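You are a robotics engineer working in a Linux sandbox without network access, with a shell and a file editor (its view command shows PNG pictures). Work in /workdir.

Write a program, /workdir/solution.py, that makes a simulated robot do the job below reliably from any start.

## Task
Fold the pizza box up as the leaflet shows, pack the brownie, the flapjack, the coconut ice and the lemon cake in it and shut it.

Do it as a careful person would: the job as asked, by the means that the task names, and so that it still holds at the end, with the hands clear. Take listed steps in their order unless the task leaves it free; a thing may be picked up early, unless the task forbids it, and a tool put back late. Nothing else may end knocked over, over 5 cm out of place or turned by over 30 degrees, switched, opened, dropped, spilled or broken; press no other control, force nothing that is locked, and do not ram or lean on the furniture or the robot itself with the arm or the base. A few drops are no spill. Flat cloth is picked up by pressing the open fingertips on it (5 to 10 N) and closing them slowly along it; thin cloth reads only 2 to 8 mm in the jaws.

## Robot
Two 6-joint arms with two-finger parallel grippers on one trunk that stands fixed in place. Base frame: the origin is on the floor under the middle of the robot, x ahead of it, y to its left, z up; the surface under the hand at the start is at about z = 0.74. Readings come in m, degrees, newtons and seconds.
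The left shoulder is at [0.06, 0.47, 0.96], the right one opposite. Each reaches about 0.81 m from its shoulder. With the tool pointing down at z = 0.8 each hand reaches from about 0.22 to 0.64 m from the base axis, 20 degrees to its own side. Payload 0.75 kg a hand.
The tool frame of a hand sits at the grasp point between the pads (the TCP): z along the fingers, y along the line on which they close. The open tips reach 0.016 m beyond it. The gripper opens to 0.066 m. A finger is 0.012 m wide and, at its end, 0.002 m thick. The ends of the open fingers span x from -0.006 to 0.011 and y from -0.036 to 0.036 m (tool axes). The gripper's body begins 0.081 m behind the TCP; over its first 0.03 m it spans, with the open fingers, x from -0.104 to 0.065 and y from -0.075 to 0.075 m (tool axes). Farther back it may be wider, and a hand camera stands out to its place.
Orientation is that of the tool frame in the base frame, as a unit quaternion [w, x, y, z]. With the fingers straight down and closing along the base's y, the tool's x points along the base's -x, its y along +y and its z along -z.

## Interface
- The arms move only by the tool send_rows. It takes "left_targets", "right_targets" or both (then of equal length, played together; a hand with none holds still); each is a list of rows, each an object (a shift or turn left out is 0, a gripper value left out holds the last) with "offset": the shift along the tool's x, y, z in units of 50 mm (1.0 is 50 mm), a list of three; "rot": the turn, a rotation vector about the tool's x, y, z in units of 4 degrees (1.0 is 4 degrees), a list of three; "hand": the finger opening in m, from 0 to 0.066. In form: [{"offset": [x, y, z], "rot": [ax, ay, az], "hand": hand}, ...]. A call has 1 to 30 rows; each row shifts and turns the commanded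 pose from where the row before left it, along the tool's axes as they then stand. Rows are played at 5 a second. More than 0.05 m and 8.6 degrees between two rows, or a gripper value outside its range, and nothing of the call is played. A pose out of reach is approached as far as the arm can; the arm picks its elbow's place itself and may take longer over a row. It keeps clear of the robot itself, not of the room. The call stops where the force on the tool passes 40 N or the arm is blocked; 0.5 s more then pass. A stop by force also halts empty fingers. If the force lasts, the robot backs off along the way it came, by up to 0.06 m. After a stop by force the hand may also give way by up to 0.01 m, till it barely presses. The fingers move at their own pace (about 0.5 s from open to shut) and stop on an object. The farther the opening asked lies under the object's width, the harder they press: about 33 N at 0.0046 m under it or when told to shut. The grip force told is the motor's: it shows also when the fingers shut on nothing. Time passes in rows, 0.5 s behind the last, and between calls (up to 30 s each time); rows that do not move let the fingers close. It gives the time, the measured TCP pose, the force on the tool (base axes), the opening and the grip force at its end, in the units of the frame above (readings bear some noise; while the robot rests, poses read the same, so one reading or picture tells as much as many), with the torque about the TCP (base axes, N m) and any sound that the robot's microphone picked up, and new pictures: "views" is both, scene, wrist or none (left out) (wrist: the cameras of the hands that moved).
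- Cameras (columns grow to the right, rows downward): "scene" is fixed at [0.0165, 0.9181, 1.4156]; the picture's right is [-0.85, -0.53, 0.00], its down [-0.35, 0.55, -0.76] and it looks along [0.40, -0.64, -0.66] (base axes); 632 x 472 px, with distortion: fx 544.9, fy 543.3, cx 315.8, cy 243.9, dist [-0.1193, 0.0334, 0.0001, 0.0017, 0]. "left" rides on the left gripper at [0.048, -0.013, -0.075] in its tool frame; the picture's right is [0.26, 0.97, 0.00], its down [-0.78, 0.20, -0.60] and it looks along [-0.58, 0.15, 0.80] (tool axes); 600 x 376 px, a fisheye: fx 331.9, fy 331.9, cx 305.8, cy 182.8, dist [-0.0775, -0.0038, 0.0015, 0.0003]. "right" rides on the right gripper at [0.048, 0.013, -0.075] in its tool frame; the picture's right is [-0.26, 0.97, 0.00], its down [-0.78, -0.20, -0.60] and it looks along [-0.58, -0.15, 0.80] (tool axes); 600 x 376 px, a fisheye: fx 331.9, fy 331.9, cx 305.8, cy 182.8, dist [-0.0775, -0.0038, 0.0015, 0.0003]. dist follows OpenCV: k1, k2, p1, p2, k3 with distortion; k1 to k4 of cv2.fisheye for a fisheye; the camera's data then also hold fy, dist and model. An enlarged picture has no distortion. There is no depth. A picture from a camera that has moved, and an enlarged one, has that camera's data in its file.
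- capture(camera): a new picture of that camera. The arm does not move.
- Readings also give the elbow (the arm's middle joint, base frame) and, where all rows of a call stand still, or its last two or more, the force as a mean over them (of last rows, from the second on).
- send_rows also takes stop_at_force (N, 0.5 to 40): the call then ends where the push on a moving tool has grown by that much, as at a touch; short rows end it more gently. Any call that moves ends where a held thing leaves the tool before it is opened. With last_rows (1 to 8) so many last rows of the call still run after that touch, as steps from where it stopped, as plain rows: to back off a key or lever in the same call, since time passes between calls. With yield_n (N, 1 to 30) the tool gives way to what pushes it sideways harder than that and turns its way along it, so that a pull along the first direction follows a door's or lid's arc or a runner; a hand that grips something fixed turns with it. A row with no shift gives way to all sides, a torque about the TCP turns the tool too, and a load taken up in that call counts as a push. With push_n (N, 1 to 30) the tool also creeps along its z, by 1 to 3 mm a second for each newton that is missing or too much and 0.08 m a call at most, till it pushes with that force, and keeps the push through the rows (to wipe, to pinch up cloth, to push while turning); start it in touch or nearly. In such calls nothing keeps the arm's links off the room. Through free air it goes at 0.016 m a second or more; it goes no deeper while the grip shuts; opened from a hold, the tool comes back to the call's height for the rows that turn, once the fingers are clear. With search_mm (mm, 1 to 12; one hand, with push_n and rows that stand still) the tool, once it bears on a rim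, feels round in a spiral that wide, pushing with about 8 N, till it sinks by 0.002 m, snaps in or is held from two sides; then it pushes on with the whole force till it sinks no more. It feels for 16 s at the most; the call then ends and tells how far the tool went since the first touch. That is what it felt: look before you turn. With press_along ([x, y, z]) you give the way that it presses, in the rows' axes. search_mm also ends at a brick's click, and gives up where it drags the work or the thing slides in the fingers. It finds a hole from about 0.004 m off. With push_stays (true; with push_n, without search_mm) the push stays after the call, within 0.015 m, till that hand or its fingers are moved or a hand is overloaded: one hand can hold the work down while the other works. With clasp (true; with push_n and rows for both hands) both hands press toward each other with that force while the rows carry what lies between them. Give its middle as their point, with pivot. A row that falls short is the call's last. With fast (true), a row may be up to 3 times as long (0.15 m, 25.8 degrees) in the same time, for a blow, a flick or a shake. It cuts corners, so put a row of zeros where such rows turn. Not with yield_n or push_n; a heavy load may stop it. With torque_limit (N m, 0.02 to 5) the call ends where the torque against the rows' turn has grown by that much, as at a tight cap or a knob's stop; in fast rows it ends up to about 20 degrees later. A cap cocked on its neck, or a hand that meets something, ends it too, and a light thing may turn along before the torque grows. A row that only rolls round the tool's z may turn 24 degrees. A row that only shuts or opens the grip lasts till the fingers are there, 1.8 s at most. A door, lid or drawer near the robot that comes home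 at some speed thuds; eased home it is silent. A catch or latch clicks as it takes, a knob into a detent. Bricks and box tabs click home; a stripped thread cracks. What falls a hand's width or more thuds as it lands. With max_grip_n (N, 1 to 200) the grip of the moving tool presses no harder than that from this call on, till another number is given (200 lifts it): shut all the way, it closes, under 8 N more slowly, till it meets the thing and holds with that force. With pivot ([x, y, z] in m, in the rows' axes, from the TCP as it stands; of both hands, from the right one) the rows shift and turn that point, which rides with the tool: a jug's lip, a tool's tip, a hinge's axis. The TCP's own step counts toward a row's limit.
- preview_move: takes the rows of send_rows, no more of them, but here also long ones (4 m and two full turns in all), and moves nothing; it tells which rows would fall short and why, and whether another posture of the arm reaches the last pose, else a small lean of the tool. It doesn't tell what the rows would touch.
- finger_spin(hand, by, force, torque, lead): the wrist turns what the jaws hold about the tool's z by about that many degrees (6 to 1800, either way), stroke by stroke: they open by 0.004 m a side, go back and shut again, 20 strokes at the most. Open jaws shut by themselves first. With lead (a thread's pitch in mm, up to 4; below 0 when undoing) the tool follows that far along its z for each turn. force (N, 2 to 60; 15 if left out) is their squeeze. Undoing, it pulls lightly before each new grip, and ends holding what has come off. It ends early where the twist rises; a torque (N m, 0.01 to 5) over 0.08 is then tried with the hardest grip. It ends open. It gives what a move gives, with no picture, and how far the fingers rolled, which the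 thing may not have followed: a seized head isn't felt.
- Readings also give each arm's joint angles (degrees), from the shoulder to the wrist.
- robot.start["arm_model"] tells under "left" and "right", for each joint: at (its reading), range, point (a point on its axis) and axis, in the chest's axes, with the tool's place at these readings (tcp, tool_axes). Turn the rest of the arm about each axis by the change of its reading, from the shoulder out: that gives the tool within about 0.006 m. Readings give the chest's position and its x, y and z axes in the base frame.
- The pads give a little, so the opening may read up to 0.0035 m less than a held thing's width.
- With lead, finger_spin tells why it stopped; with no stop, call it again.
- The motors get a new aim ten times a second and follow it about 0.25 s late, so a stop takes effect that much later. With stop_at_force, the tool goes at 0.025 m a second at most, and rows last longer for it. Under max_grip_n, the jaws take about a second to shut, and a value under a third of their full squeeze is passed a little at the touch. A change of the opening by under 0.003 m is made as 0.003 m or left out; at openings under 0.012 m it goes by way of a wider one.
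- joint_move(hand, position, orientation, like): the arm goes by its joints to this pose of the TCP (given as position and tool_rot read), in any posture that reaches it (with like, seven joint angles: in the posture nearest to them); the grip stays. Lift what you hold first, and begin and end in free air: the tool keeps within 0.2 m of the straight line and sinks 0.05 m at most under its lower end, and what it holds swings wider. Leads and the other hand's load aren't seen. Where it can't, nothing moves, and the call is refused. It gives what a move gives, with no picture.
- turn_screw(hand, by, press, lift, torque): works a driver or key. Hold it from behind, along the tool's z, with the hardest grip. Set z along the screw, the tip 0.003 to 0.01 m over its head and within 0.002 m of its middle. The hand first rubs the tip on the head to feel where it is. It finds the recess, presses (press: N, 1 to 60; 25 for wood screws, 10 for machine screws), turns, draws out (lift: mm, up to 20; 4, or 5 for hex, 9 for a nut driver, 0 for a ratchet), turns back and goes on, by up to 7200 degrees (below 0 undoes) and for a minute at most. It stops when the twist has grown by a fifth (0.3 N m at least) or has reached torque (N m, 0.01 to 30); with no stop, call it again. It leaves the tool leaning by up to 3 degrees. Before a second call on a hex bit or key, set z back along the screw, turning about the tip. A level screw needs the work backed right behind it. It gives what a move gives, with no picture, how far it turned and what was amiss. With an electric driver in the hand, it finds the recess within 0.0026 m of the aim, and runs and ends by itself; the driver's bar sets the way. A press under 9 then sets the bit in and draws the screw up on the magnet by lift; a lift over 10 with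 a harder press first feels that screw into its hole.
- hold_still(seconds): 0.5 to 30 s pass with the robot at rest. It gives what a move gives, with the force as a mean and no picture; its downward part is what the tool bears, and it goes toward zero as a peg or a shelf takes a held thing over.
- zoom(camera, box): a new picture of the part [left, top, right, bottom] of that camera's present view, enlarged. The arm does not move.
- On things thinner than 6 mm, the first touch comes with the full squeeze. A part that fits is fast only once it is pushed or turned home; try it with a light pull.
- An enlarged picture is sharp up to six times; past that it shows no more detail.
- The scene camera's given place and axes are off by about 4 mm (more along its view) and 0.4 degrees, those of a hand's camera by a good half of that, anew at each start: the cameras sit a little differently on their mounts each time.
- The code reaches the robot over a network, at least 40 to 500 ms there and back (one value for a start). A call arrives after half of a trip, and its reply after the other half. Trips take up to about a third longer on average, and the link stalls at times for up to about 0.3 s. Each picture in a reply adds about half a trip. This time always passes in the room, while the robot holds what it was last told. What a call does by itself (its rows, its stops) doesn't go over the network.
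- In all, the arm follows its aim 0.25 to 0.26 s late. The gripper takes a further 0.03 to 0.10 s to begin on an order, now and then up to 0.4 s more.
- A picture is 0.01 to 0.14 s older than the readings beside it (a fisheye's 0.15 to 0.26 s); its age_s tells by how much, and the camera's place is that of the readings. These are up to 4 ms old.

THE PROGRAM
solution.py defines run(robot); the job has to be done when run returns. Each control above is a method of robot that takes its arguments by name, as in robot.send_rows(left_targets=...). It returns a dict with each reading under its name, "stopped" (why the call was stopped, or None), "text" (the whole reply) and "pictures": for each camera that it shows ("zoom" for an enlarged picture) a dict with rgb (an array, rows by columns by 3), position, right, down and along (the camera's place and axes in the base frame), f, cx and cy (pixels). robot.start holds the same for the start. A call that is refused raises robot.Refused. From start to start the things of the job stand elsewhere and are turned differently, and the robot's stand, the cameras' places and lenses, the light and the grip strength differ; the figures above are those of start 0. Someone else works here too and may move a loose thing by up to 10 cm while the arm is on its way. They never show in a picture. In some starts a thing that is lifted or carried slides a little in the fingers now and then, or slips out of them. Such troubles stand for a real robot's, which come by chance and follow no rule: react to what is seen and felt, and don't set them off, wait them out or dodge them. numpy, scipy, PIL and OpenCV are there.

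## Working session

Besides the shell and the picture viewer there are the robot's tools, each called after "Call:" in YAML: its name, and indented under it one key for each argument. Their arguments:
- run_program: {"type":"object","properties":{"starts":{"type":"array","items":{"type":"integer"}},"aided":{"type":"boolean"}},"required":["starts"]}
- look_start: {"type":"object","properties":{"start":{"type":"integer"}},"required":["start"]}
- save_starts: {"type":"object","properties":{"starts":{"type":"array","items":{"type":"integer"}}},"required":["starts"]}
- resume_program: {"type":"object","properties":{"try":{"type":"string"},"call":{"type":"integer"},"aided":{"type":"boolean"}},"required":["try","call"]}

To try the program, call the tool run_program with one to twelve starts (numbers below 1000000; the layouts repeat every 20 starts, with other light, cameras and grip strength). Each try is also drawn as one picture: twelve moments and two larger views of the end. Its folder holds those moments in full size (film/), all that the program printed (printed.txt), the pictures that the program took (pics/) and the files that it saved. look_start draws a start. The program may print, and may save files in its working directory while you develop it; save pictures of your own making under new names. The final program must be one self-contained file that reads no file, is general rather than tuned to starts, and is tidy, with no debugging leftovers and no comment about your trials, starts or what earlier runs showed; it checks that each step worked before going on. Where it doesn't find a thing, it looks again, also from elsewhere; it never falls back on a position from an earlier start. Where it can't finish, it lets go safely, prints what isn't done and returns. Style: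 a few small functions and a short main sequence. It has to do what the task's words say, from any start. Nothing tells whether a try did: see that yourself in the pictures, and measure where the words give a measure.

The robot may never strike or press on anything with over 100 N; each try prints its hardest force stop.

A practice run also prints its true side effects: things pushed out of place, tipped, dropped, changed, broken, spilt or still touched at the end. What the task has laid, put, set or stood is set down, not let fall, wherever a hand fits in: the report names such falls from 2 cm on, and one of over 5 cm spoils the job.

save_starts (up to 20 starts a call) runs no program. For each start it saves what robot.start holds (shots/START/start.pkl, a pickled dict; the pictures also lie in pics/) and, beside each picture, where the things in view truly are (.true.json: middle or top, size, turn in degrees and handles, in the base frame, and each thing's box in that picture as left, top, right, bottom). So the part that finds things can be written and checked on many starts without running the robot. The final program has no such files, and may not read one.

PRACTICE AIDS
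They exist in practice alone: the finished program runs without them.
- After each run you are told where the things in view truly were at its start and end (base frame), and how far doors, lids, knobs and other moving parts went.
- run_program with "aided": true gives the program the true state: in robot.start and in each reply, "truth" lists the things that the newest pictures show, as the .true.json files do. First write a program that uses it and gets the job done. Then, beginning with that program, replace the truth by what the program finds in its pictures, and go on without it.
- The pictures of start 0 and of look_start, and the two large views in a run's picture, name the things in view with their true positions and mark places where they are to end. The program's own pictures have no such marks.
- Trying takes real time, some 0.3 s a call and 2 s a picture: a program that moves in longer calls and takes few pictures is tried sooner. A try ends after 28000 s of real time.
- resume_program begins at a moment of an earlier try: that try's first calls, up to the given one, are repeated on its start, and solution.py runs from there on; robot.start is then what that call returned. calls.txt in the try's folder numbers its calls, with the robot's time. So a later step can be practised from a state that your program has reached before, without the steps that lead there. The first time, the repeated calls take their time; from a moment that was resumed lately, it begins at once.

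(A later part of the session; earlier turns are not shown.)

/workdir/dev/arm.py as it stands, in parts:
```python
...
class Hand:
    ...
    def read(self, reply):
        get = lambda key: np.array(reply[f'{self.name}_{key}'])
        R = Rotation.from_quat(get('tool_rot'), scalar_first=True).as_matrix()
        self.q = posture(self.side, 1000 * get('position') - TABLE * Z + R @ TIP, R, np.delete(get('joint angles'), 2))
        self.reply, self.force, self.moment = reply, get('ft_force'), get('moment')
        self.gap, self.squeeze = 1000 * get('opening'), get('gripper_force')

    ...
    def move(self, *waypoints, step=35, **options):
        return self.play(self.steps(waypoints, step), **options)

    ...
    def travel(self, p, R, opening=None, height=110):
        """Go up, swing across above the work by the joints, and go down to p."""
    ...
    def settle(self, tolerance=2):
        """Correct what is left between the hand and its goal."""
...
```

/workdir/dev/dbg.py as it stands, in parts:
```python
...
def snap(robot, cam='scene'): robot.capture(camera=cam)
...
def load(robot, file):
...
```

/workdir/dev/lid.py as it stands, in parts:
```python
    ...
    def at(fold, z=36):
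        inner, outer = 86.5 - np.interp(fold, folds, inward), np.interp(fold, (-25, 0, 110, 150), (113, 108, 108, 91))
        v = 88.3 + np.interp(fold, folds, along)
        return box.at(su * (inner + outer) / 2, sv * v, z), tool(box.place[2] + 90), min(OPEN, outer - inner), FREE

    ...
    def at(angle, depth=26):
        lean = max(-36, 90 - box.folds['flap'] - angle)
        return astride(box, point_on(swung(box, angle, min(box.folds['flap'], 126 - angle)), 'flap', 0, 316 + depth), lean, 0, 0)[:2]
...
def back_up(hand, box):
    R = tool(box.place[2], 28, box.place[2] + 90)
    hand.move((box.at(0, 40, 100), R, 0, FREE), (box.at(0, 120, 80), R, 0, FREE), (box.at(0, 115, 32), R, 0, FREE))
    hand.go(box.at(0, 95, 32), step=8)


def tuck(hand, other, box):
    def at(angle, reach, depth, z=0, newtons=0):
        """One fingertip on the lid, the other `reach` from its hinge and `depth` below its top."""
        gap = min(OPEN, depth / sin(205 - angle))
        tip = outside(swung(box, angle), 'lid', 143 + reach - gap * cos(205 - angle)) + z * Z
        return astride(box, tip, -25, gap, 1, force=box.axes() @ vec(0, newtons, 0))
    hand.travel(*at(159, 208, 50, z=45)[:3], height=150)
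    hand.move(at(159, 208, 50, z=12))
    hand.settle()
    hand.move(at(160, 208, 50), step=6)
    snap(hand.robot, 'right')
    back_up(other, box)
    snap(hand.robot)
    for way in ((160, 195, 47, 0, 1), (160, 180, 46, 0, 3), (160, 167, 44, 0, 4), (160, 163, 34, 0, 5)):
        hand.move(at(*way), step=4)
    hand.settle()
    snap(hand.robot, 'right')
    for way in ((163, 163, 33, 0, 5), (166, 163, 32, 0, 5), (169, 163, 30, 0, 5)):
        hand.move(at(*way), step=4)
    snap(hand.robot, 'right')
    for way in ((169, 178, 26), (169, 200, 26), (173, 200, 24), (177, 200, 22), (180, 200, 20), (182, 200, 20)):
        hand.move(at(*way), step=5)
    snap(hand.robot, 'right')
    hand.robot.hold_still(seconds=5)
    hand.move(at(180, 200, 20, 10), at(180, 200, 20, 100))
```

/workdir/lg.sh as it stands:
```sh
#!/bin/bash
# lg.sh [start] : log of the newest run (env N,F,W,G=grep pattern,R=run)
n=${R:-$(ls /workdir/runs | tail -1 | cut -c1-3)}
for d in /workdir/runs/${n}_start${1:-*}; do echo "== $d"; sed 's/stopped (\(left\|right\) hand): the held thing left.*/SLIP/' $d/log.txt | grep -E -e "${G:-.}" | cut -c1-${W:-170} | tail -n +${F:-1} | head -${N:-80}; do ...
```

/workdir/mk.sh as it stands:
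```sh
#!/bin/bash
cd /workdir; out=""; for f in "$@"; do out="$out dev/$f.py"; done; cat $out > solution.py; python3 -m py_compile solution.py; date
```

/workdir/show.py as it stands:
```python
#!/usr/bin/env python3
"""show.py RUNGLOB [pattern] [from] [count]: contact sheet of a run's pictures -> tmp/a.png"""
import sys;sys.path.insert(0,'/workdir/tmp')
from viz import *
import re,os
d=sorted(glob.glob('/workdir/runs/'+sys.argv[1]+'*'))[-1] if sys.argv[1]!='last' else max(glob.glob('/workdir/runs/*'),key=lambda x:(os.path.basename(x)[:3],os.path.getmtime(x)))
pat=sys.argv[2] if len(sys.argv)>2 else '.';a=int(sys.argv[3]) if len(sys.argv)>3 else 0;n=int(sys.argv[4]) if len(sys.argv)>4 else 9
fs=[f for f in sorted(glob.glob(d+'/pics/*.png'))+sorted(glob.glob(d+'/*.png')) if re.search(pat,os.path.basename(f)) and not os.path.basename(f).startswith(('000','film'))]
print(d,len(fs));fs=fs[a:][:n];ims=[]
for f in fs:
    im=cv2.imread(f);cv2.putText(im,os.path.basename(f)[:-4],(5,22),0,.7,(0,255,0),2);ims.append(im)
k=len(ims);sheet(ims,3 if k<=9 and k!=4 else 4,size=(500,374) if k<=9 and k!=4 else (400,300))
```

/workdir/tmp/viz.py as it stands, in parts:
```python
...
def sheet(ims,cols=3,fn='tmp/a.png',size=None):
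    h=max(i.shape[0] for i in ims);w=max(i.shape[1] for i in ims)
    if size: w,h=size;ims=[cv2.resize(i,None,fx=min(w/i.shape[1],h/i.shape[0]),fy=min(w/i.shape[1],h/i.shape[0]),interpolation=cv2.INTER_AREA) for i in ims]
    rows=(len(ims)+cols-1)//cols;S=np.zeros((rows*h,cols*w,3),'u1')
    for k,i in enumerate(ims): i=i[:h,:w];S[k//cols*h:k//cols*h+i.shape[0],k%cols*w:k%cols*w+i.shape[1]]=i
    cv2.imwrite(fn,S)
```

```bash
cd /workdir; N=300 W=150 ./lg.sh 38; ./show.py last . 0 9
```

```text
== /workdir/runs/055_start38
--- tuck
r#992 @356,70,150 e-3,-0,3 F-2,-3,-1 M-6,-6 a-2,1 g65.9/0 F=90 nf=90 T=78 I=101 NS=89 ff=90 FS=89 B=91 nb=98 fb=98 fw=87 lid=72 nw=87 fl=53 [359,159,-
r#993 @356,70,143 e-3,1,2 F-0,0,1 M2,-1 a0,1 g65.9/0 
r#994 @356,70,110 e-4,0,2 F-0,1,1 M-2,4 a-1,1 g65.9/0 
r#995 @356,70,110 e1,-2,-1 F-3,-2,-0 M-1,3 a-1,4 g65.9/0 
r#996 @356,70,110 e1,-0,-1 F-1,-1,1 M-1,1 a1,-1 g65.9/0 
r#997 @356,70,96 e-1,-0,-2 F-0,-0,0 M-4,3 a-2,4 g65.9/0 
l#999 @363,274,32 e1,-2,2 F1,-0,2 M-2,2 a3,2 g0.0/25 B=88 
l#1000 @362,254,32 e-0,-0,-2 F-2,2,2 M2,2 a4,1 g0.0/26 
r#1002 @356,82,91 e-2,2,1 F-1,-4,1 M3,-3 a5,1 g66.0/0 lid=69 [359,158,-2] 
r#1003 @357,96,86 e-6,8,6 F-2,-8,4 M30,-2 a15,8 g65.9/3 B=86 nb=93 fb=93 fl=60 
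r#1004 @357,107,83 e-3,11,16 F-3,-11,8 M68,-6 a29,8 g63.9/9 nb=89 fb=89 lid=67 fl=78 [361,159,-2] 
r#1005 @357,108,88 e-5,21,31 F2,1,7 M111,-12 a54,5 g52.5/23 B=90 lid=50 fl=98 [359,158,-2] 
r#1006 @357,108,88 e-7,13,24 F4,7,10 M134,-11 a71,1 g53.6/29 lid=54 fl=96 [357,154,-2] 
r#1007 @357,108,88 e-7,11,19 F0,4,13 M174,10 a81,-2 g54.7/32 lid=57 fl=94 
r#1008 @357,108,88 e-6,5,6 F-0,3,12 M178,8 a81,-6 g60.1/33 B=86 lid=66 fl=85 
r#1010 @357,108,81 e-4,0,-1 F-5,-8,21 M245,4 a73,-8 g66.1/33 lid=75 fl=73 [359,156,-1 tilt1] 
r#1011 @357,108,73 e-3,1,4 F-6,-10,23 M271,12 a76,-10 g66.1/34 lid=77 [360,157,-1 tilt3] 
r#1012 @357,108,67 e-2,2,10 F-8,-14,26 M305,23 a80,-13 g66.1/33 [361,158,-1 tilt2] 
r#1014 @357,91,72 e2,-1,7 F-0,9,16 M258,44 a72,-25 g66.2/33 B=91 nb=92 fb=92 lid=69 [364,145,-1] 
r#1015 @356,70,76 e8,-10,5 F1,10,15 M246,34 a65,-31 g66.2/33 nb=96 fb=96 [370,113,-2] 
r#1016 @356,70,65 e8,-8,14 F-7,-3,26 M397,51 a72,-34 g66.3/33 B=87 lid=73 
r#1017 @356,71,53 e9,-6,24 F-11,-14,32 M399,62 a76,-40 g66.3/33 nb=89 fb=89 lid=77 [371,114,-2 tilt2] 
r#1018 @356,72,44 e12,-4,32 F-11,-15,35 M423,67 a81,-46 g66.3/33 [373,117,-2 tilt2] 
  STOP stopped in row 2 (right hand): the force on the tool passed its limit at 40 N (the reading ['0,1,0', '-0,0,11']
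r#1020 @370,79,97 e-1,5,10 F-1,0,2 M54,7 a13,-1 g52.9/13 B=90 lid=57 fl=98 [375,119,-2] 
  STOP stopped in row 6 (right hand): the held thing left the tool; the commanded pose is now the ['-0,-1,0', '2,2,0']
r#1024 @355,77,148 e-0,-1,-0 F-1,-1,-1 M4,-2 a-2,0 g46.7/3 B=76 fw=85 lid=51 nw=83 fl=102 [360,68,-1] 
l#1025 @362,294,112 e2,-0,-0 F-0,0,-1 M1,-2 a3,-3 g0.0/25 
r#1026 @270,-400,200 e-1,1,4 F1,2,1 M1,0 a1,-1 g66.0/0 B=48 fb=91 lid=43 fl=56 [361,67,-2] 
l#1027 @361,219,130 e-1,2,-1 F-2,2,-0 M-4,-1 a2,-0 g65.5/0 
  seen [-1.3 91.9 -0.1] n 1 [361.  67.  -2.] {'F': 90, 'nf': 90, 'T': 78, 'I': 101, 'NS': 89, 'ff': 90, 'FS': 89, 'B': 48, 'nb': 91, 'fb': 91, 'fw': 8
l#1031 @363,127,130 e2,2,-1 F-1,3,0 M0,0 a5,-2 g65.5/0 B=70 lid=55 
  seen [0.7 2.1 0.5] n 36 [361.  67.  -2.] {'F': 90, 'nf': 90, 'T': 78, 'I': 101, 'NS': 89, 'ff': 90, 'FS': 89, 'B': 70, 'nb': 91, 'fb': 91, 'fw': 85,
CKPT tuck 1033
/workdir/runs/055_start38 8
```

View /workdir/tmp/a.png

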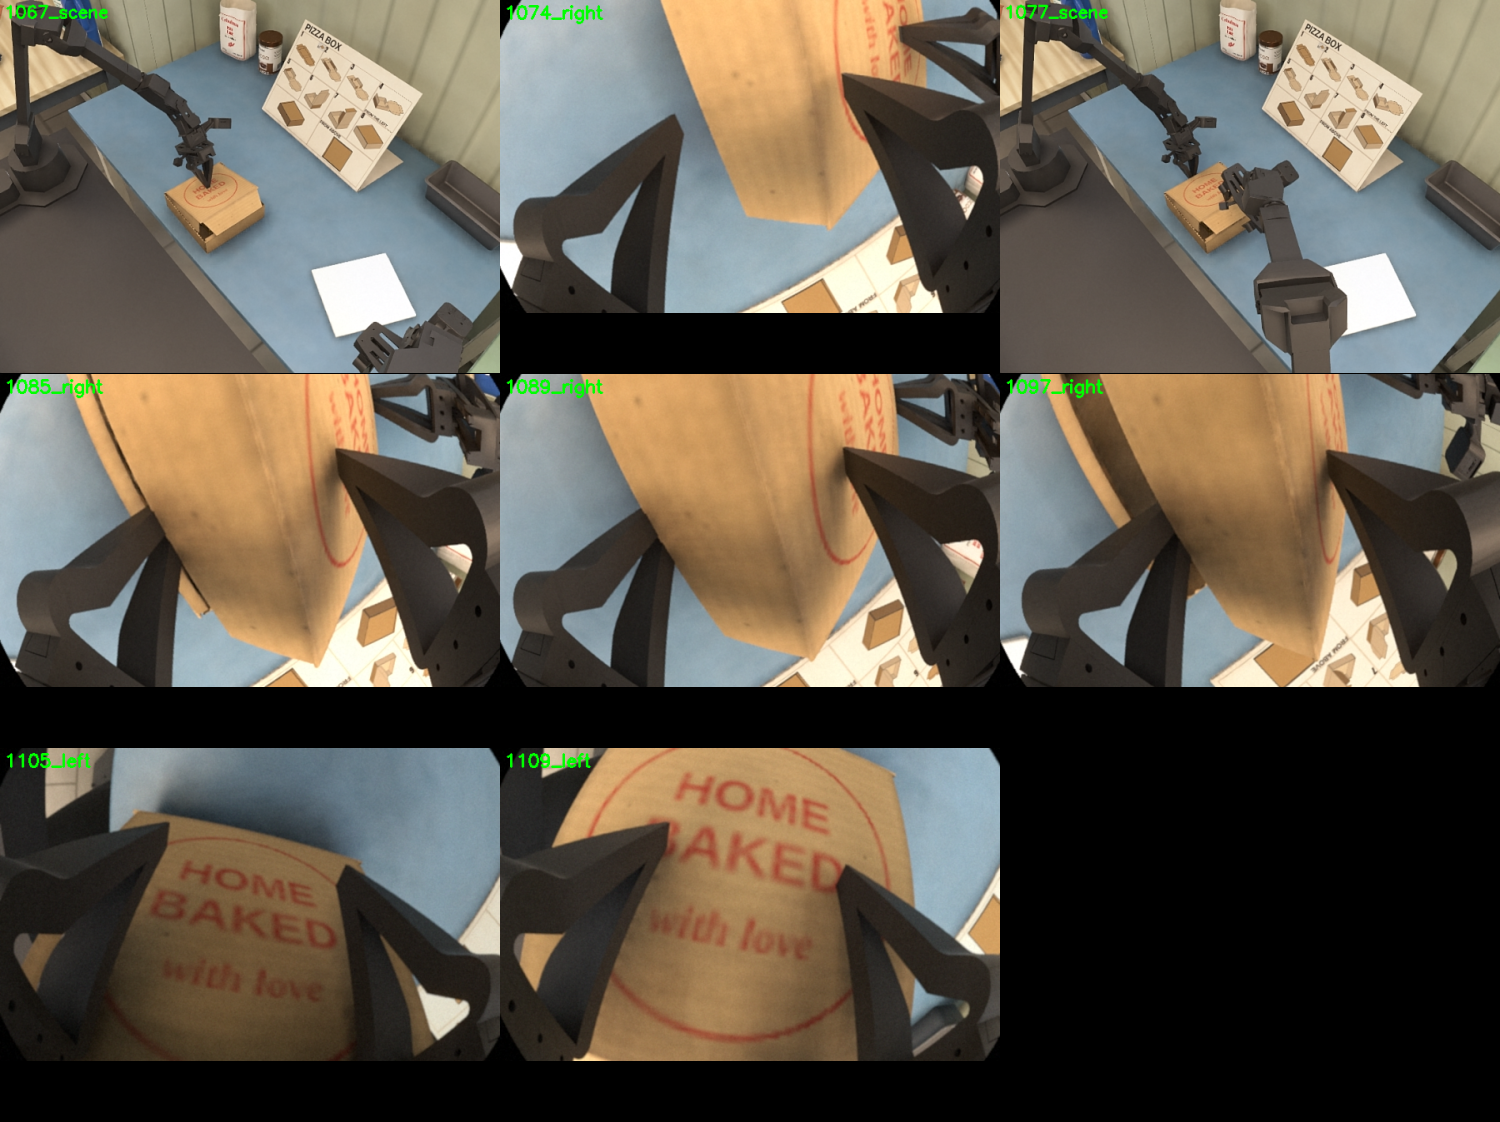

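```bash
cd /workdir
python3 - <<'E'
s=open('dev/lid.py').read()
a=s.index('    hand.travel(*at(159, 208')
b=s.index("    for way in ((169, 178")
s=s[:a]+'''    hand.travel(*at(161, 212, 30, z=45)[:3], height=150)
    hand.move(at(161, 212, 30, z=6))
    hand.settle(1.5)
    snap(hand.robot, 'right')
    hand.move(at(161, 202, 30, z=2), at(161, 186, 30, 0, 1), step=5, max_grip_n=12)
    snap(hand.robot, 'right')
    back_up(other, box)
    for way in ((161, 178, 31, 0, 3), (161, 170, 32, 0, 4), (161, 163, 32, 0, 5)):
        hand.move(at(*way), step=4)
    snap(hand.robot, 'right')
    for way in ((164, 163, 32, 0, 5), (167, 163, 31, 0, 5), (169, 163, 30, 0, 5)):
        hand.move(at(*way), step=4)
    snap(hand.robot, 'right')
'''+s[b:]
open('dev/lid.py','w').write(s)
E
./mk.sh arm see cal ops lid pack dbg e_loc e1 e_run
```

```text
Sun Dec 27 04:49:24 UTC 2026
```

Call:
resume_program:
  try: "053_start38"
  call: 991
  aided: true

```text
start 38: the program ran to its end; ended at 1396 s after 37 calls; force stops 0; side effects: none; picture: runs/056_start38/film.png
truly, at the start (base frame, m): pizza box middle [0.392, 0.191, 0.741], turned 3.0 degrees; brownie middle [0.499, -0.299, 0.759], turned -117.0 degrees; pizza box inside top [0.392, 0.192, 0.743], turned 3.0 degrees; flapjack middle [0.537, -0.222, 0.759], turned -115.0 degrees; coconut ice middle [0.409, -0.255, 0.759], turned -113.0 degrees; lemon cake middle [0.448, -0.178, 0.759], turned -116.0 degrees; pizza box front wall middle [0.397, 0.074, 0.741], turned to -0.0 degrees (shut 90.0, open 0.0); pizza box left front ear middle [0.285, 0.068, 0.741], turned to -0.0 degrees (shut 90.0, open 0.0); pizza box wall top middle [0.398, 0.045, 0.741], turned to -0.0 degrees (shut 90.0, open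 0.0); pizza box inner wall middle [0.399, 0.016, 0.741], turned to 0.0 degrees (shut 90.0, open 0.0); pizza box left side middle [0.28, 0.186, 0.741], turned to 0.0 degrees (shut 90.0, open 0.0); pizza box right front ear middle [0.509, 0.078, 0.741], turned to -0.0 degrees (shut 90.0, open 0.0); pizza box right side middle [0.504, 0.196, 0.741], turned to 0.0 degrees (shut 90.0, open 0.0); pizza box back wall middle [0.386, 0.308, 0.741], turned to -0.0 degrees (shut 90.0, open 0.0); pizza box left back ear middle [0.275, 0.302, 0.741], turned to 0.0 degrees (shut 90.0, open 0.0); square cake slab middle [0.473, -0.238, 0.744], turned -116.0 degrees
truly, at the end (base frame, m): pizza box middle [0.369, 0.145, 0.741], turned -2.0 degrees; pizza box lid middle [0.369, 0.154, 0.809], turned to 82.2 degrees (shut 90.0, open 0.0); pizza box back wall middle [0.373, 0.238, 0.767], turned to 86.6 degrees (shut 90.0, open 0.0); pizza box right lid wing middle [0.452, 0.144, 0.79], turned to 87.4 degrees (shut 90.0, open 0.0); pizza box left lid wing middle [0.286, 0.15, 0.79], turned to 87.4 degrees (shut 90.0, open 0.0); pizza box right side middle [0.456, 0.141, 0.767], turned to 88.8 degrees (shut 90.0, open 0.0); pizza box left side middle [0.282, 0.148, 0.767], turned to 88.8 degrees (shut 90.0, open 0.0); pizza box lid flap middle [0.366, 0.066, 0.805], turned to 91.7 degrees (shut 90.0, open 0.0); pizza box wall top middle [0.365, 0.056, 0.793], turned to 77.4 degrees (shut 90.0, open 0.0); pizza box front wall middle [0.365, 0.053, 0.767], turned to 89.6 degrees (shut 90.0, open 0.0); square cake slab middle [0.473, -0.238, 0.744], turned -116.0 degrees; leaflet middle [0.797, 0.167, 0.873], turned -94.0 degrees
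truly, parts that move: pizza box front wall turns from 90 (shut) to 0 (open) degrees: -0 at the start, -0 to 90.6 on the way, 89.6 at the end; pizza box left front ear turns from 90 (shut) to 0 (open) degrees: -0 at the start, -0 to 90.1 on the way, 89.6 at the end; pizza box wall top turns from 90 (shut) to 0 (open) degrees: -0 at the start, -0 to 78 on the way, 77.4 at the end; pizza box inner wall turns from 90 (shut) to 0 (open) degrees: 0 at the start, 0 to 101.7 on the way, 101.7 at the end; pizza box left side turns from 90 (shut) to 0 (open) degrees: 0 at the start, 0 to 88.8 on the way, 88.8 at the end; pizza box right front ear turns from 90 (shut) to 0 (open) degrees: -0 at the start, -0 to -0 on the way, -0 at the end; pizza box right side turns from 90 (shut) to 0 (open) degrees: 0 at the start, 0 to 88.8 on the way, 88.8 at the end; pizza box back wall turns from 90 (shut) to 0 (open) degrees: -0 at the start, -0 to 90.7 on the way, 86.6 at the end
```

```bash
cd /workdir; N=300 W=150 ./lg.sh 38; ./show.py last right 0 6
```

```text
== /workdir/runs/056_start38
--- tuck
r#992 @356,61,150 e-5,-1,1 F-2,-3,-0 M-8,-3 a-1,1 g42.9/0 F=90 nf=90 T=78 I=101 NS=89 ff=90 FS=89 B=91 nb=98 fb=98 fw=87 lid=72 nw=87 fl=53 [359,159,-
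r#993 @356,61,149 e-5,-0,-1 F-2,-2,0 M5,-4 a-1,3 g42.9/0 
r#994 @356,61,110 e-4,-0,1 F-0,1,2 M-2,4 a-1,1 g42.9/0 
r#995 @356,61,110 e-0,-2,-1 F-3,-3,-0 M3,0 a-2,3 g42.9/0 
r#996 @356,61,110 e2,-1,-0 F-2,-3,1 M4,-3 a-3,1 g42.9/0 
r#997 @356,61,110 e2,1,0 F-0,-1,-0 M-3,1 a1,0 g42.9/0 
r#999 @356,85,96 e-0,2,1 F-2,-6,0 M1,0 a2,4 g43.1/1 fl=62 
l#1001 @363,274,32 e-1,1,-3 F1,0,1 M3,4 a1,2 g0.0/25 lid=74 fl=58 
l#1002 @362,254,32 e-0,0,-1 F-3,2,2 M-3,5 a3,-1 g0.0/25 
r#1003 @357,93,92 e-2,4,2 F-2,-6,1 M-8,-4 a10,9 g43.2/1 B=87 fl=82 [358,158,-2] 
r#1004 @357,101,89 e-3,6,4 F0,-6,2 M-19,1 a13,10 g46.6/1 nb=93 lid=75 fl=103 [357,158,-3] 
r#1005 @357,107,87 e-7,7,2 F-2,-9,2 M-15,-11 a13,16 g46.6/2 nb=89 fl=118 [356,158,-3] 
r#1007 @357,108,79 e-13,11,5 F1,-2,1 M-12,-2 a19,18 g49.9/0 B=86 [356,158,-4] 
r#1008 @357,108,71 e-14,11,5 F-0,-4,2 M-12,5 a18,19 g49.9/1 lid=77 fl=121 
r#1009 @357,108,67 e-14,13,6 F0,-4,4 M-2,-2 a22,16 g50.0/1 fl=124 
r#1011 @357,91,72 e-2,6,3 F2,6,-0 M9,3 a7,2 g44.1/2 B=90 lid=74 fl=126 [365,141,-2] 
r#1012 @356,70,76 e1,4,0 F2,6,-1 M4,2 a3,0 g43.5/0 lid=76 fl=96 [366,138,-2] 
r#1013 @356,70,65 e1,3,0 F-0,-0,4 M-1,10 a1,-0 g46.4/0 lid=81 
r#1014 @356,71,53 e3,7,13 F-3,-7,12 M-34,13 a12,-4 g46.3/0 [367,142,-2] 
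r#1015 @356,72,44 e5,10,21 F-6,-8,17 M-38,16 a18,-5 g46.2/0 B=88 lid=83 fl=94 [368,145,-1] 
r#1016 @356,75,38 e6,12,28 F-4,-10,20 M-46,25 a25,-9 g50.5/0 [370,147,-2] 
r#1019 @356,72,144 e1,1,0 F1,0,-1 M1,0 a-1,-1 g47.5/0 fl=92 [369,145,-2] 
l#1020 @362,294,112 e2,-5,-1 F-1,-0,-2 M-2,-3 a3,-0 g0.0/26 
r#1021 @270,-400,200 e2,-2,0 F1,1,-0 M6,-1 a-2,-1 g66.0/0 
l#1022 @361,219,130 e0,-1,-2 F-2,2,0 M0,0 a2,2 g65.8/0 
  seen [-0.   1.4 -0.5] n 129 [369. 145.  -2.] {'F': 90, 'nf': 90, 'T': 77, 'I': 102, 'NS': 89, 'ff': 90, 'FS': 89, 'B': 87, 'nb': 89, 'fb': 98, 'fw':
l#1026 @372,206,130 e1,1,-2 F-2,2,0 M-2,-1 a4,0 g65.8/0 
  seen [-0.7  2.8 -0.2] n 135 [369. 145.  -2.] {'F': 90, 'nf': 90, 'T': 77, 'I': 102, 'NS': 89, 'ff': 90, 'FS': 89, 'B': 87, 'nb': 89, 'fb': 98, 'fw':
CKPT tuck 1028
/workdir/runs/056_start38 5
```

View /workdir/tmp/a.png

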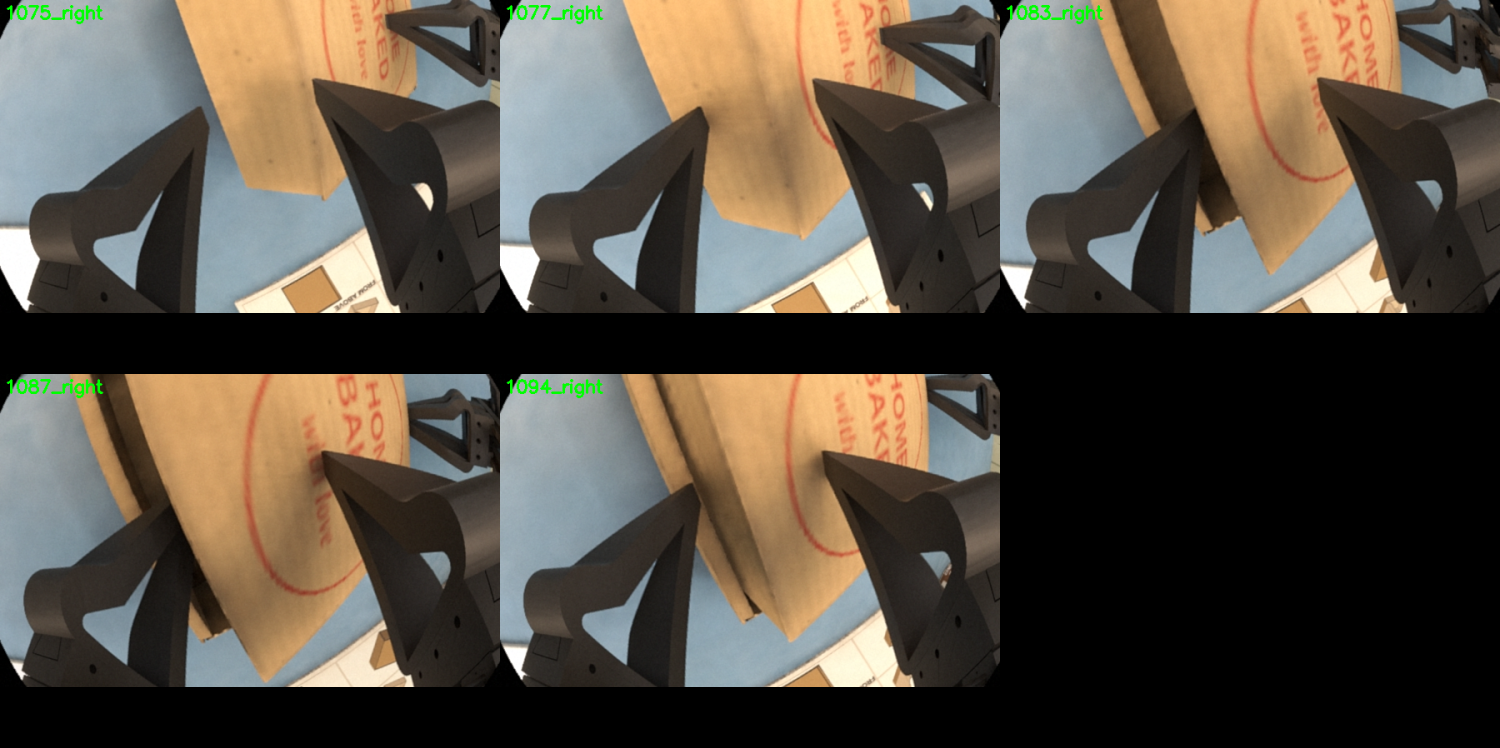

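```bash
cd /workdir
python3 - <<'E'
s=open('dev/lid.py').read()
a=s.index('    for way in ((161, 178')
s=s[:a]+'''    for way in ((161, 178, 31, 0, 1), (161, 170, 32, 0, 1), (161, 165, 32, 0, 1.5), (164, 165, 32, 0, 1.5), (167, 165, 31, 0, 1.5), (170, 165, 30, 0, 1.5)):
        hand.move(at(*way), step=4)
    snap(hand.robot, 'right')
    for way in ((170, 178, 28), (171, 190, 24), (174, 205, 20), (178, 210, 20), (180, 210, 20), (182, 210, 20)):
        hand.move(at(*way), step=5)
    snap(hand.robot, 'right')
    hand.robot.hold_still(seconds=5)
    hand.move(at(180, 210, 20, 10), at(180, 210, 20, 100))
'''
open('dev/lid.py','w').write(s)
E
./mk.sh arm see cal ops lid pack dbg e_loc e1 e_run
```

```text
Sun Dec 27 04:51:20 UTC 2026
```

Call:
resume_program:
  try: "053_start38"
  call: 991
  aided: true

```text
start 38: the program ran to its end; ended at 1396 s after 35 calls; force stops 0; side effects: none; picture: runs/057_start38/film.png
truly, at the start (base frame, m): pizza box middle [0.392, 0.191, 0.741], turned 3.0 degrees; brownie middle [0.499, -0.299, 0.759], turned -117.0 degrees; pizza box inside top [0.392, 0.192, 0.743], turned 3.0 degrees; flapjack middle [0.537, -0.222, 0.759], turned -115.0 degrees; coconut ice middle [0.409, -0.255, 0.759], turned -113.0 degrees; lemon cake middle [0.448, -0.178, 0.759], turned -116.0 degrees; pizza box front wall middle [0.397, 0.074, 0.741], turned to -0.0 degrees (shut 90.0, open 0.0); pizza box left front ear middle [0.285, 0.068, 0.741], turned to -0.0 degrees (shut 90.0, open 0.0); pizza box wall top middle [0.398, 0.045, 0.741], turned to -0.0 degrees (shut 90.0, open 0.0); pizza box inner wall middle [0.399, 0.016, 0.741], turned to 0.0 degrees (shut 90.0, open 0.0); pizza box left side middle [0.28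, 0.186, 0.741], turned to 0.0 degrees (shut 90.0, open 0.0); pizza box right front ear middle [0.509, 0.078, 0.741], turned to -0.0 degrees (shut 90.0, open 0.0); pizza box right side middle [0.504, 0.196, 0.741], turned to 0.0 degrees (shut 90.0, open 0.0); pizza box back wall middle [0.386, 0.308, 0.741], turned to -0.0 degrees (shut 90.0, open 0.0); pizza box left back ear middle [0.275, 0.302, 0.741], turned to 0.0 degrees (shut 90.0, open 0.0); square cake slab middle [0.473, -0.238, 0.744], turned -116.0 degrees
truly, at the end (base frame, m): pizza box middle [0.359, 0.156, 0.741], turned -2.0 degrees; pizza box lid middle [0.359, 0.163, 0.79], turned to 93.8 degrees (shut 90.0, open 0.0); pizza box back wall middle [0.363, 0.248, 0.767], turned to 87.7 degrees (shut 90.0, open 0.0); pizza box right lid wing middle [0.442, 0.157, 0.77], turned to 87.9 degrees (shut 90.0, open 0.0); pizza box left lid wing middle [0.277, 0.163, 0.77], turned to 87.9 degrees (shut 90.0, open 0.0); pizza box right side middle [0.446, 0.152, 0.767], turned to 89.5 degrees (shut 90.0, open 0.0); pizza box left side middle [0.272, 0.159, 0.767], turned to 89.5 degrees (shut 90.0, open 0.0); pizza box wall top middle [0.356, 0.067, 0.793], turned to 76.8 degrees (shut 90.0, open 0.0); pizza box lid flap middle [0.356, 0.076, 0.767], turned to 85.9 degrees (shut 90.0, open 0.0); pizza box inner wall middle [0.356, 0.071, 0.769], turned to 102.3 degrees (shut 90.0, open 0.0); pizza box front wall middle [0.356, 0.064, 0.767], turned to 89.6 degrees (shut 90.0, open 0.0); square cake slab middle [0.473, -0.238, 0.744], turned -116.0 degrees; leaflet middle [0.797, 0.167, 0.873], turned -94.0 degrees
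truly, parts that move: pizza box front wall turns from 90 (shut) to 0 (open) degrees: -0 at the start, -0 to 89.6 on the way, 89.6 at the end; pizza box left front ear turns from 90 (shut) to 0 (open) degrees: -0 at the start, -0 to 89.6 on the way, 89.6 at the end; pizza box wall top turns from 90 (shut) to 0 (open) degrees: -0 at the start, -0 to 78 on the way, 76.8 at the end; pizza box inner wall turns from 90 (shut) to 0 (open) degrees: 0 at the start, 0 to 102.3 on the way, 102.3 at the end; pizza box left side turns from 90 (shut) to 0 (open) degrees: 0 at the start, 0 to 89.5 on the way, 89.5 at the end; pizza box right front ear turns from 90 (shut) to 0 (open) degrees: -0 at the start, -0 to -0 on the way, -0 at the end; pizza box right side turns from 90 (shut) to 0 (open) degrees: 0 at the start, 0 to 89.5 on the way, 89.5 at the end; pizza box back wall turns from 90 (shut) to 0 (open) degrees: -0 at the start, -0 to 90.7 on the way, 87.7 at the end
```

```bash
cd /workdir; N=300 W=150 ./lg.sh 38 | tail -28
```

```text
r#992 @356,61,150 e-4,-1,1 F-2,-3,-0 M-6,-1 a-1,3 g42.9/0 F=90 nf=90 T=78 I=101 NS=89 ff=90 FS=89 B=91 nb=98 fb=98 fw=87 lid=72 nw=87 fl=53 [359,159,-
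r#993 @356,61,149 e-2,-0,1 F0,1,1 M2,4 a1,1 g42.9/0 
r#994 @356,61,110 e-3,-1,0 F-0,1,2 M-2,4 a1,-1 g42.9/0 
r#995 @356,61,110 e-2,-1,-1 F-3,-3,-0 M0,2 a-2,2 g42.9/0 
r#996 @356,61,110 e0,0,-0 F-3,-3,1 M5,-2 a-1,1 g42.9/0 
r#998 @356,85,96 e1,1,-2 F-2,-6,0 M-1,2 a-1,3 g43.1/1 fl=64 
l#1000 @363,274,32 e1,-2,2 F0,1,1 M-2,5 a4,1 g0.0/25 lid=73 fl=61 
l#1001 @362,254,32 e0,-0,-2 F-2,2,1 M0,0 a6,-1 g0.0/25 
r#1002 @357,93,92 e1,1,-1 F-3,-6,2 M-2,1 a-2,4 g43.2/0 B=89 fl=80 
r#1003 @357,101,89 e1,0,-1 F-3,-7,1 M0,-1 a-0,5 g46.5/1 fl=94 
r#1004 @357,106,88 e1,0,-0 F-5,-8,3 M-11,2 a2,7 g46.5/1 fl=104 
r#1005 @357,106,79 e1,1,1 F0,-2,2 M-12,-2 a3,4 g49.8/1 B=87 nb=95 lid=78 [359,158,-2] 
r#1006 @357,106,72 e0,-0,-0 F0,-3,2 M-14,-2 a1,6 g49.8/0 nb=92 lid=81 
r#1007 @357,107,65 e-0,-0,-1 F-3,-7,2 M-7,5 a1,6 g53.1/1 nb=91 lid=84 fl=102 
r#1009 @357,93,68 e3,1,0 F2,5,-2 M-1,4 a2,0 g50.0/0 fl=92 
r#1010 @356,79,69 e3,2,1 F3,4,-0 M-6,2 a5,1 g44.2/1 [359,157,-2] 
r#1011 @356,62,64 e3,4,3 F2,5,0 M-3,3 a6,1 g38.5/1 lid=86 [359,156,-2] 
r#1012 @356,60,51 e3,3,-0 F0,1,2 M3,9 a3,2 g44.8/0 lid=90 fl=89 
r#1013 @356,62,44 e4,3,1 F-2,-5,3 M-2,1 a2,1 g47.9/0 lid=92 
r#1014 @356,65,38 e5,1,1 F-2,-4,3 M0,4 a2,-1 g50.8/0 lid=94 fl=86 
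r#1017 @356,62,144 e5,-3,2 F-0,-0,-1 M4,0 a1,-1 g47.9/0 
l#1018 @362,294,112 e0,-1,-3 F-0,0,-2 M-6,0 a0,1 g0.0/26 
r#1019 @270,-400,200 e2,-0,1 F2,1,1 M2,-1 a1,1 g65.8/0 
l#1020 @361,219,130 e-1,-1,-2 F-3,2,-0 M-6,0 a3,2 g65.5/0 
  seen [ 0.6  1.7 -0.2] n 94 [359. 156.  -2.] {'F': 90, 'nf': 90, 'T': 77, 'I': 102, 'NS': 90, 'ff': 90, 'FS': 90, 'B': 88, 'nb': 90, 'fb': 98, 'fw': 
l#1024 @362,218,130 e-0,-1,-3 F-2,1,0 M-7,-5 a2,2 g65.5/0 
  seen [ 0.6  1.6 -0.2] n 95 [359. 156.  -2.] {'F': 90, 'nf': 90, 'T': 77, 'I': 102, 'NS': 90, 'ff': 90, 'FS': 90, 'B': 88, 'nb': 90, 'fb': 98, 'fw': 
CKPT tuck 1026
```

View /workdir/runs/057_start38/film.png

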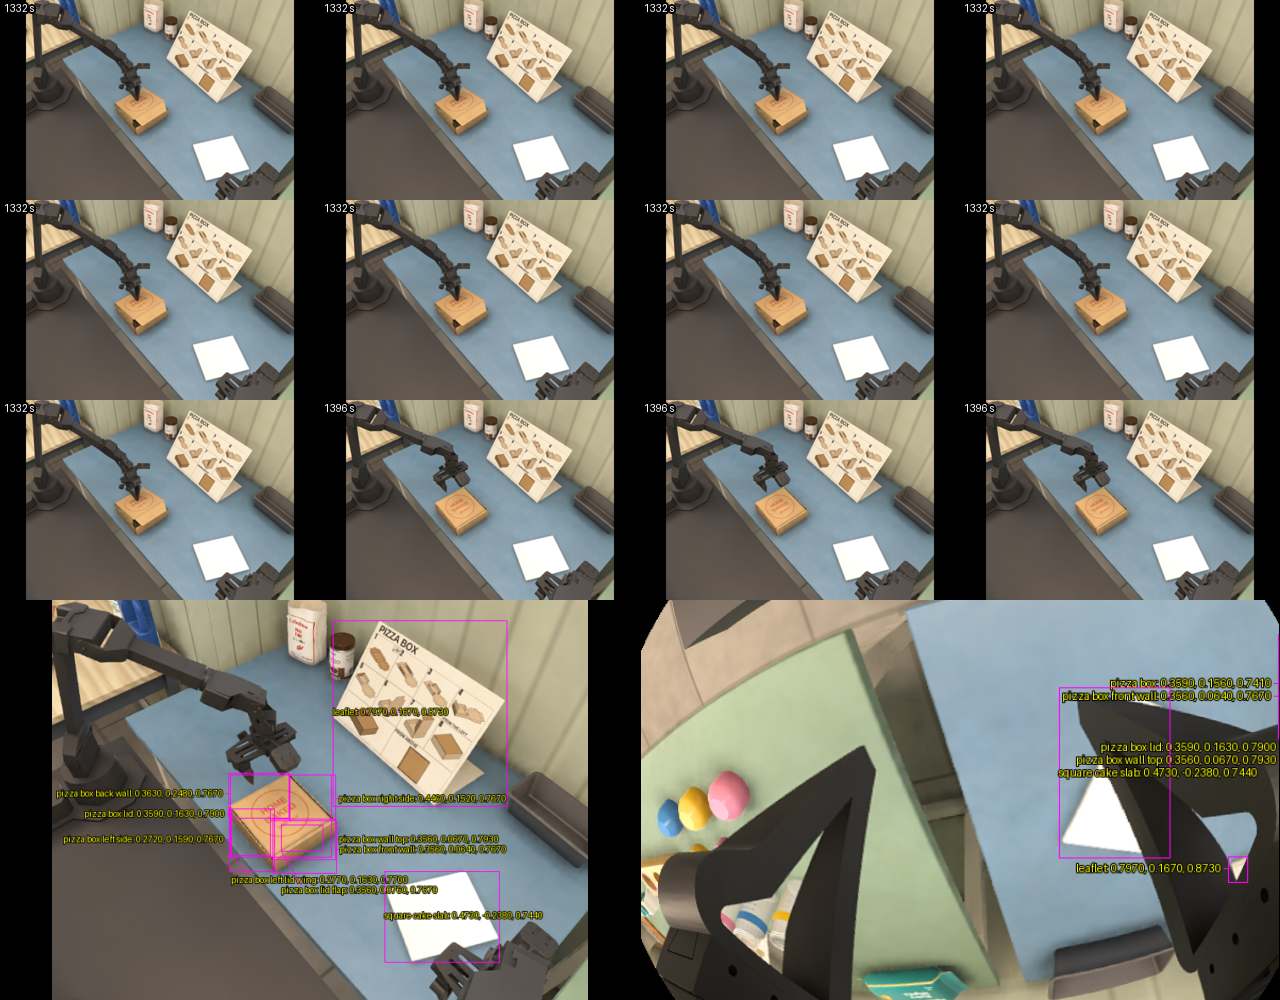

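```bash
cd /workdir
mkdir -p dev/v3 && cp dev/*.py dev/v3/; ls shots/0 shots/0/pics; cat shots/0/pics/000_scene.true.json | python3 -c "
import json,sys
for t in json.load(sys.stdin): print(t)" | cut -c1-330
```

```text
shots/0:
pics
start.pkl

shots/0/pics:
000_left.json
000_left.png
000_left.true.json
000_right.json
000_right.png
000_right.true.json
000_scene.json
000_scene.png
000_scene.true.json
time_s
things
```

```bash
cd /workdir; cat tmp/viz.py | head -60; python3 - <<'E'
import sys;sys.path.insert(0,'/workdir/tmp')
from viz import *
ims=[]
for i in range(20):
    im=cv2.imread(f'shots/{i}/pics/000_scene.png');cv2.putText(im,str(i),(5,40),0,1.5,(0,255,0),3);ims.append(im)
sheet(ims,5,size=(400,299))
import json
print(json.load(open('shots/0/pics/000_scene.true.json'))['things'][:3])
E
```

```text
import numpy as np,cv2,json,glob
HALF=[(0,-198),(30,-198),(32,-201),(64,-201),(66,-198),(82,-198),(84.5,-149.3),(84.5,-142.6),(88.5,-142.6),(88.5,-97),(86.5,-91.6),(86.5,-88.3),(90,-88.3),(90,-147.5),(126,-147.5),(136.5,-127),(136.5,-88.3),(138,-88.3),(138,88.3),(136.5,88.3),(136.5,127),(126,147.5),(90,147.5),(90,88.3),(87,88.3),(87,143),(83,143),(83,150),(91,151.5),(99,156),(108,166),(117,179),(126,196),(126,293),(83,309),(83,316),(78,316),(66.5,358.5),(0,358.5)]
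OUT=np.array(HALF+[(-u,v) for u,v in HALF[::-1]])/1000
def project(p,P):
    d=np.asarray(P)-p['position'];x=d@np.array(p['right']);y=d@np.array(p['down']);z=d@np.array(p['along'])
    k=p.get('dist');m=p.get('model')
    if m=='fisheye':
        r=np.hypot(x,y)+1e-12;t=np.arctan2(r,z);t2=t*t;s=t*(1+t2*(k[0]+t2*(k[1]+t2*(k[2]+t2*k[3]))))/r;a,b=x*s,y*s
    else:
        a,b=x/z,y/z
        if m=='radial':
            r2=a*a+b*b;s=1+r2*(k[0]+r2*(k[1]+r2*k[4]))
            a,b=a*s+2*k[2]*a*b+k[3]*(r2+2*a*a),b*s+k[2]*(r2+2*b*b)+2*k[3]*a*b
    return np.stack([a*p['f']+p['cx'],b*p.get('fy',p['f'])+p['cy']],-1)
def load(fn):
    p=json.load(open(fn.replace('.png','.json')));p={k:(np.array(v) if isinstance(v,list) else v) for k,v in p.items()};p['rgb']=cv2.imread(fn)[:,:,::-1].copy();return p
def dense(poly,step=0.003):
    out=[]
    for a,b in zip(poly[:-1],poly[1:]):
        n=max(1,int(np.linalg.norm(b-a)/step));out+=[a+(b-a)*i/n for i in range(n)]
    return np.array(out)
def world(uv,c,yaw,z=0.743):
    a=np.radians(yaw);return np.stack([c[0]+np.cos(a)*uv[:,0]-np.sin(a)*uv[:,1],c[1]+np.sin(a)*uv[:,0]+np.cos(a)*uv[:,1],np.full(len(uv),z)],-1)
def overlay(p,P,col=(0,0,255),im=None):
    im=p['rgb'][:,:,::-1].copy() if im is None else im
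    for x,y in project(p,P):
        if 0<=x<im.shape[1] and 0<=y<im.shape[0]: im[int(y+.5)%im.shape[0],int(x+.5)%im.shape[1]]=col
    return im
def sheet(ims,cols=3,fn='tmp/a.png',size=None):
    h=max(i.shape[0] for i in ims);w=max(i.shape[1] for i in ims)
    if size: w,h=size;ims=[cv2.resize(i,None,fx=min(w/i.shape[1],h/i.shape[0]),fy=min(w/i.shape[1],h/i.shape[0]),interpolation=cv2.INTER_AREA) for i in ims]
    rows=(len(ims)+cols-1)//cols;S=np.zeros((rows*h,cols*w,3),'u1')
    for k,i in enumerate(ims): i=i[:h,:w];S[k//cols*h:k//cols*h+i.shape[0],k%cols*w:k%cols*w+i.shape[1]]=i
    cv2.imwrite(fn,S)
[{'name': 'pizza box', 'centre': [0.404, 0.283, 0.741], 'size': [0.173, 0.183, 0.003], 'yaw': -12.0, 'tilt': 0, 'foot_top_z': [0.74, 0.743], 'box': [251, 213, 388, 306]}, {'name': 'brownie', 'centre': [0.478, -0.174, 0.759], 'size': [0.048, 0.048, 0.022], 'yaw': -91.0, 'tilt': 0, 'foot_top_z': [0.748, 0.769], 'box': [380, 122, 406, 143]}, {'name': 'pizza box inside', 'top': [0.404, 0.285, 0.743], 'size': [0.146, 0.146], 'yaw': -12.0}]
```

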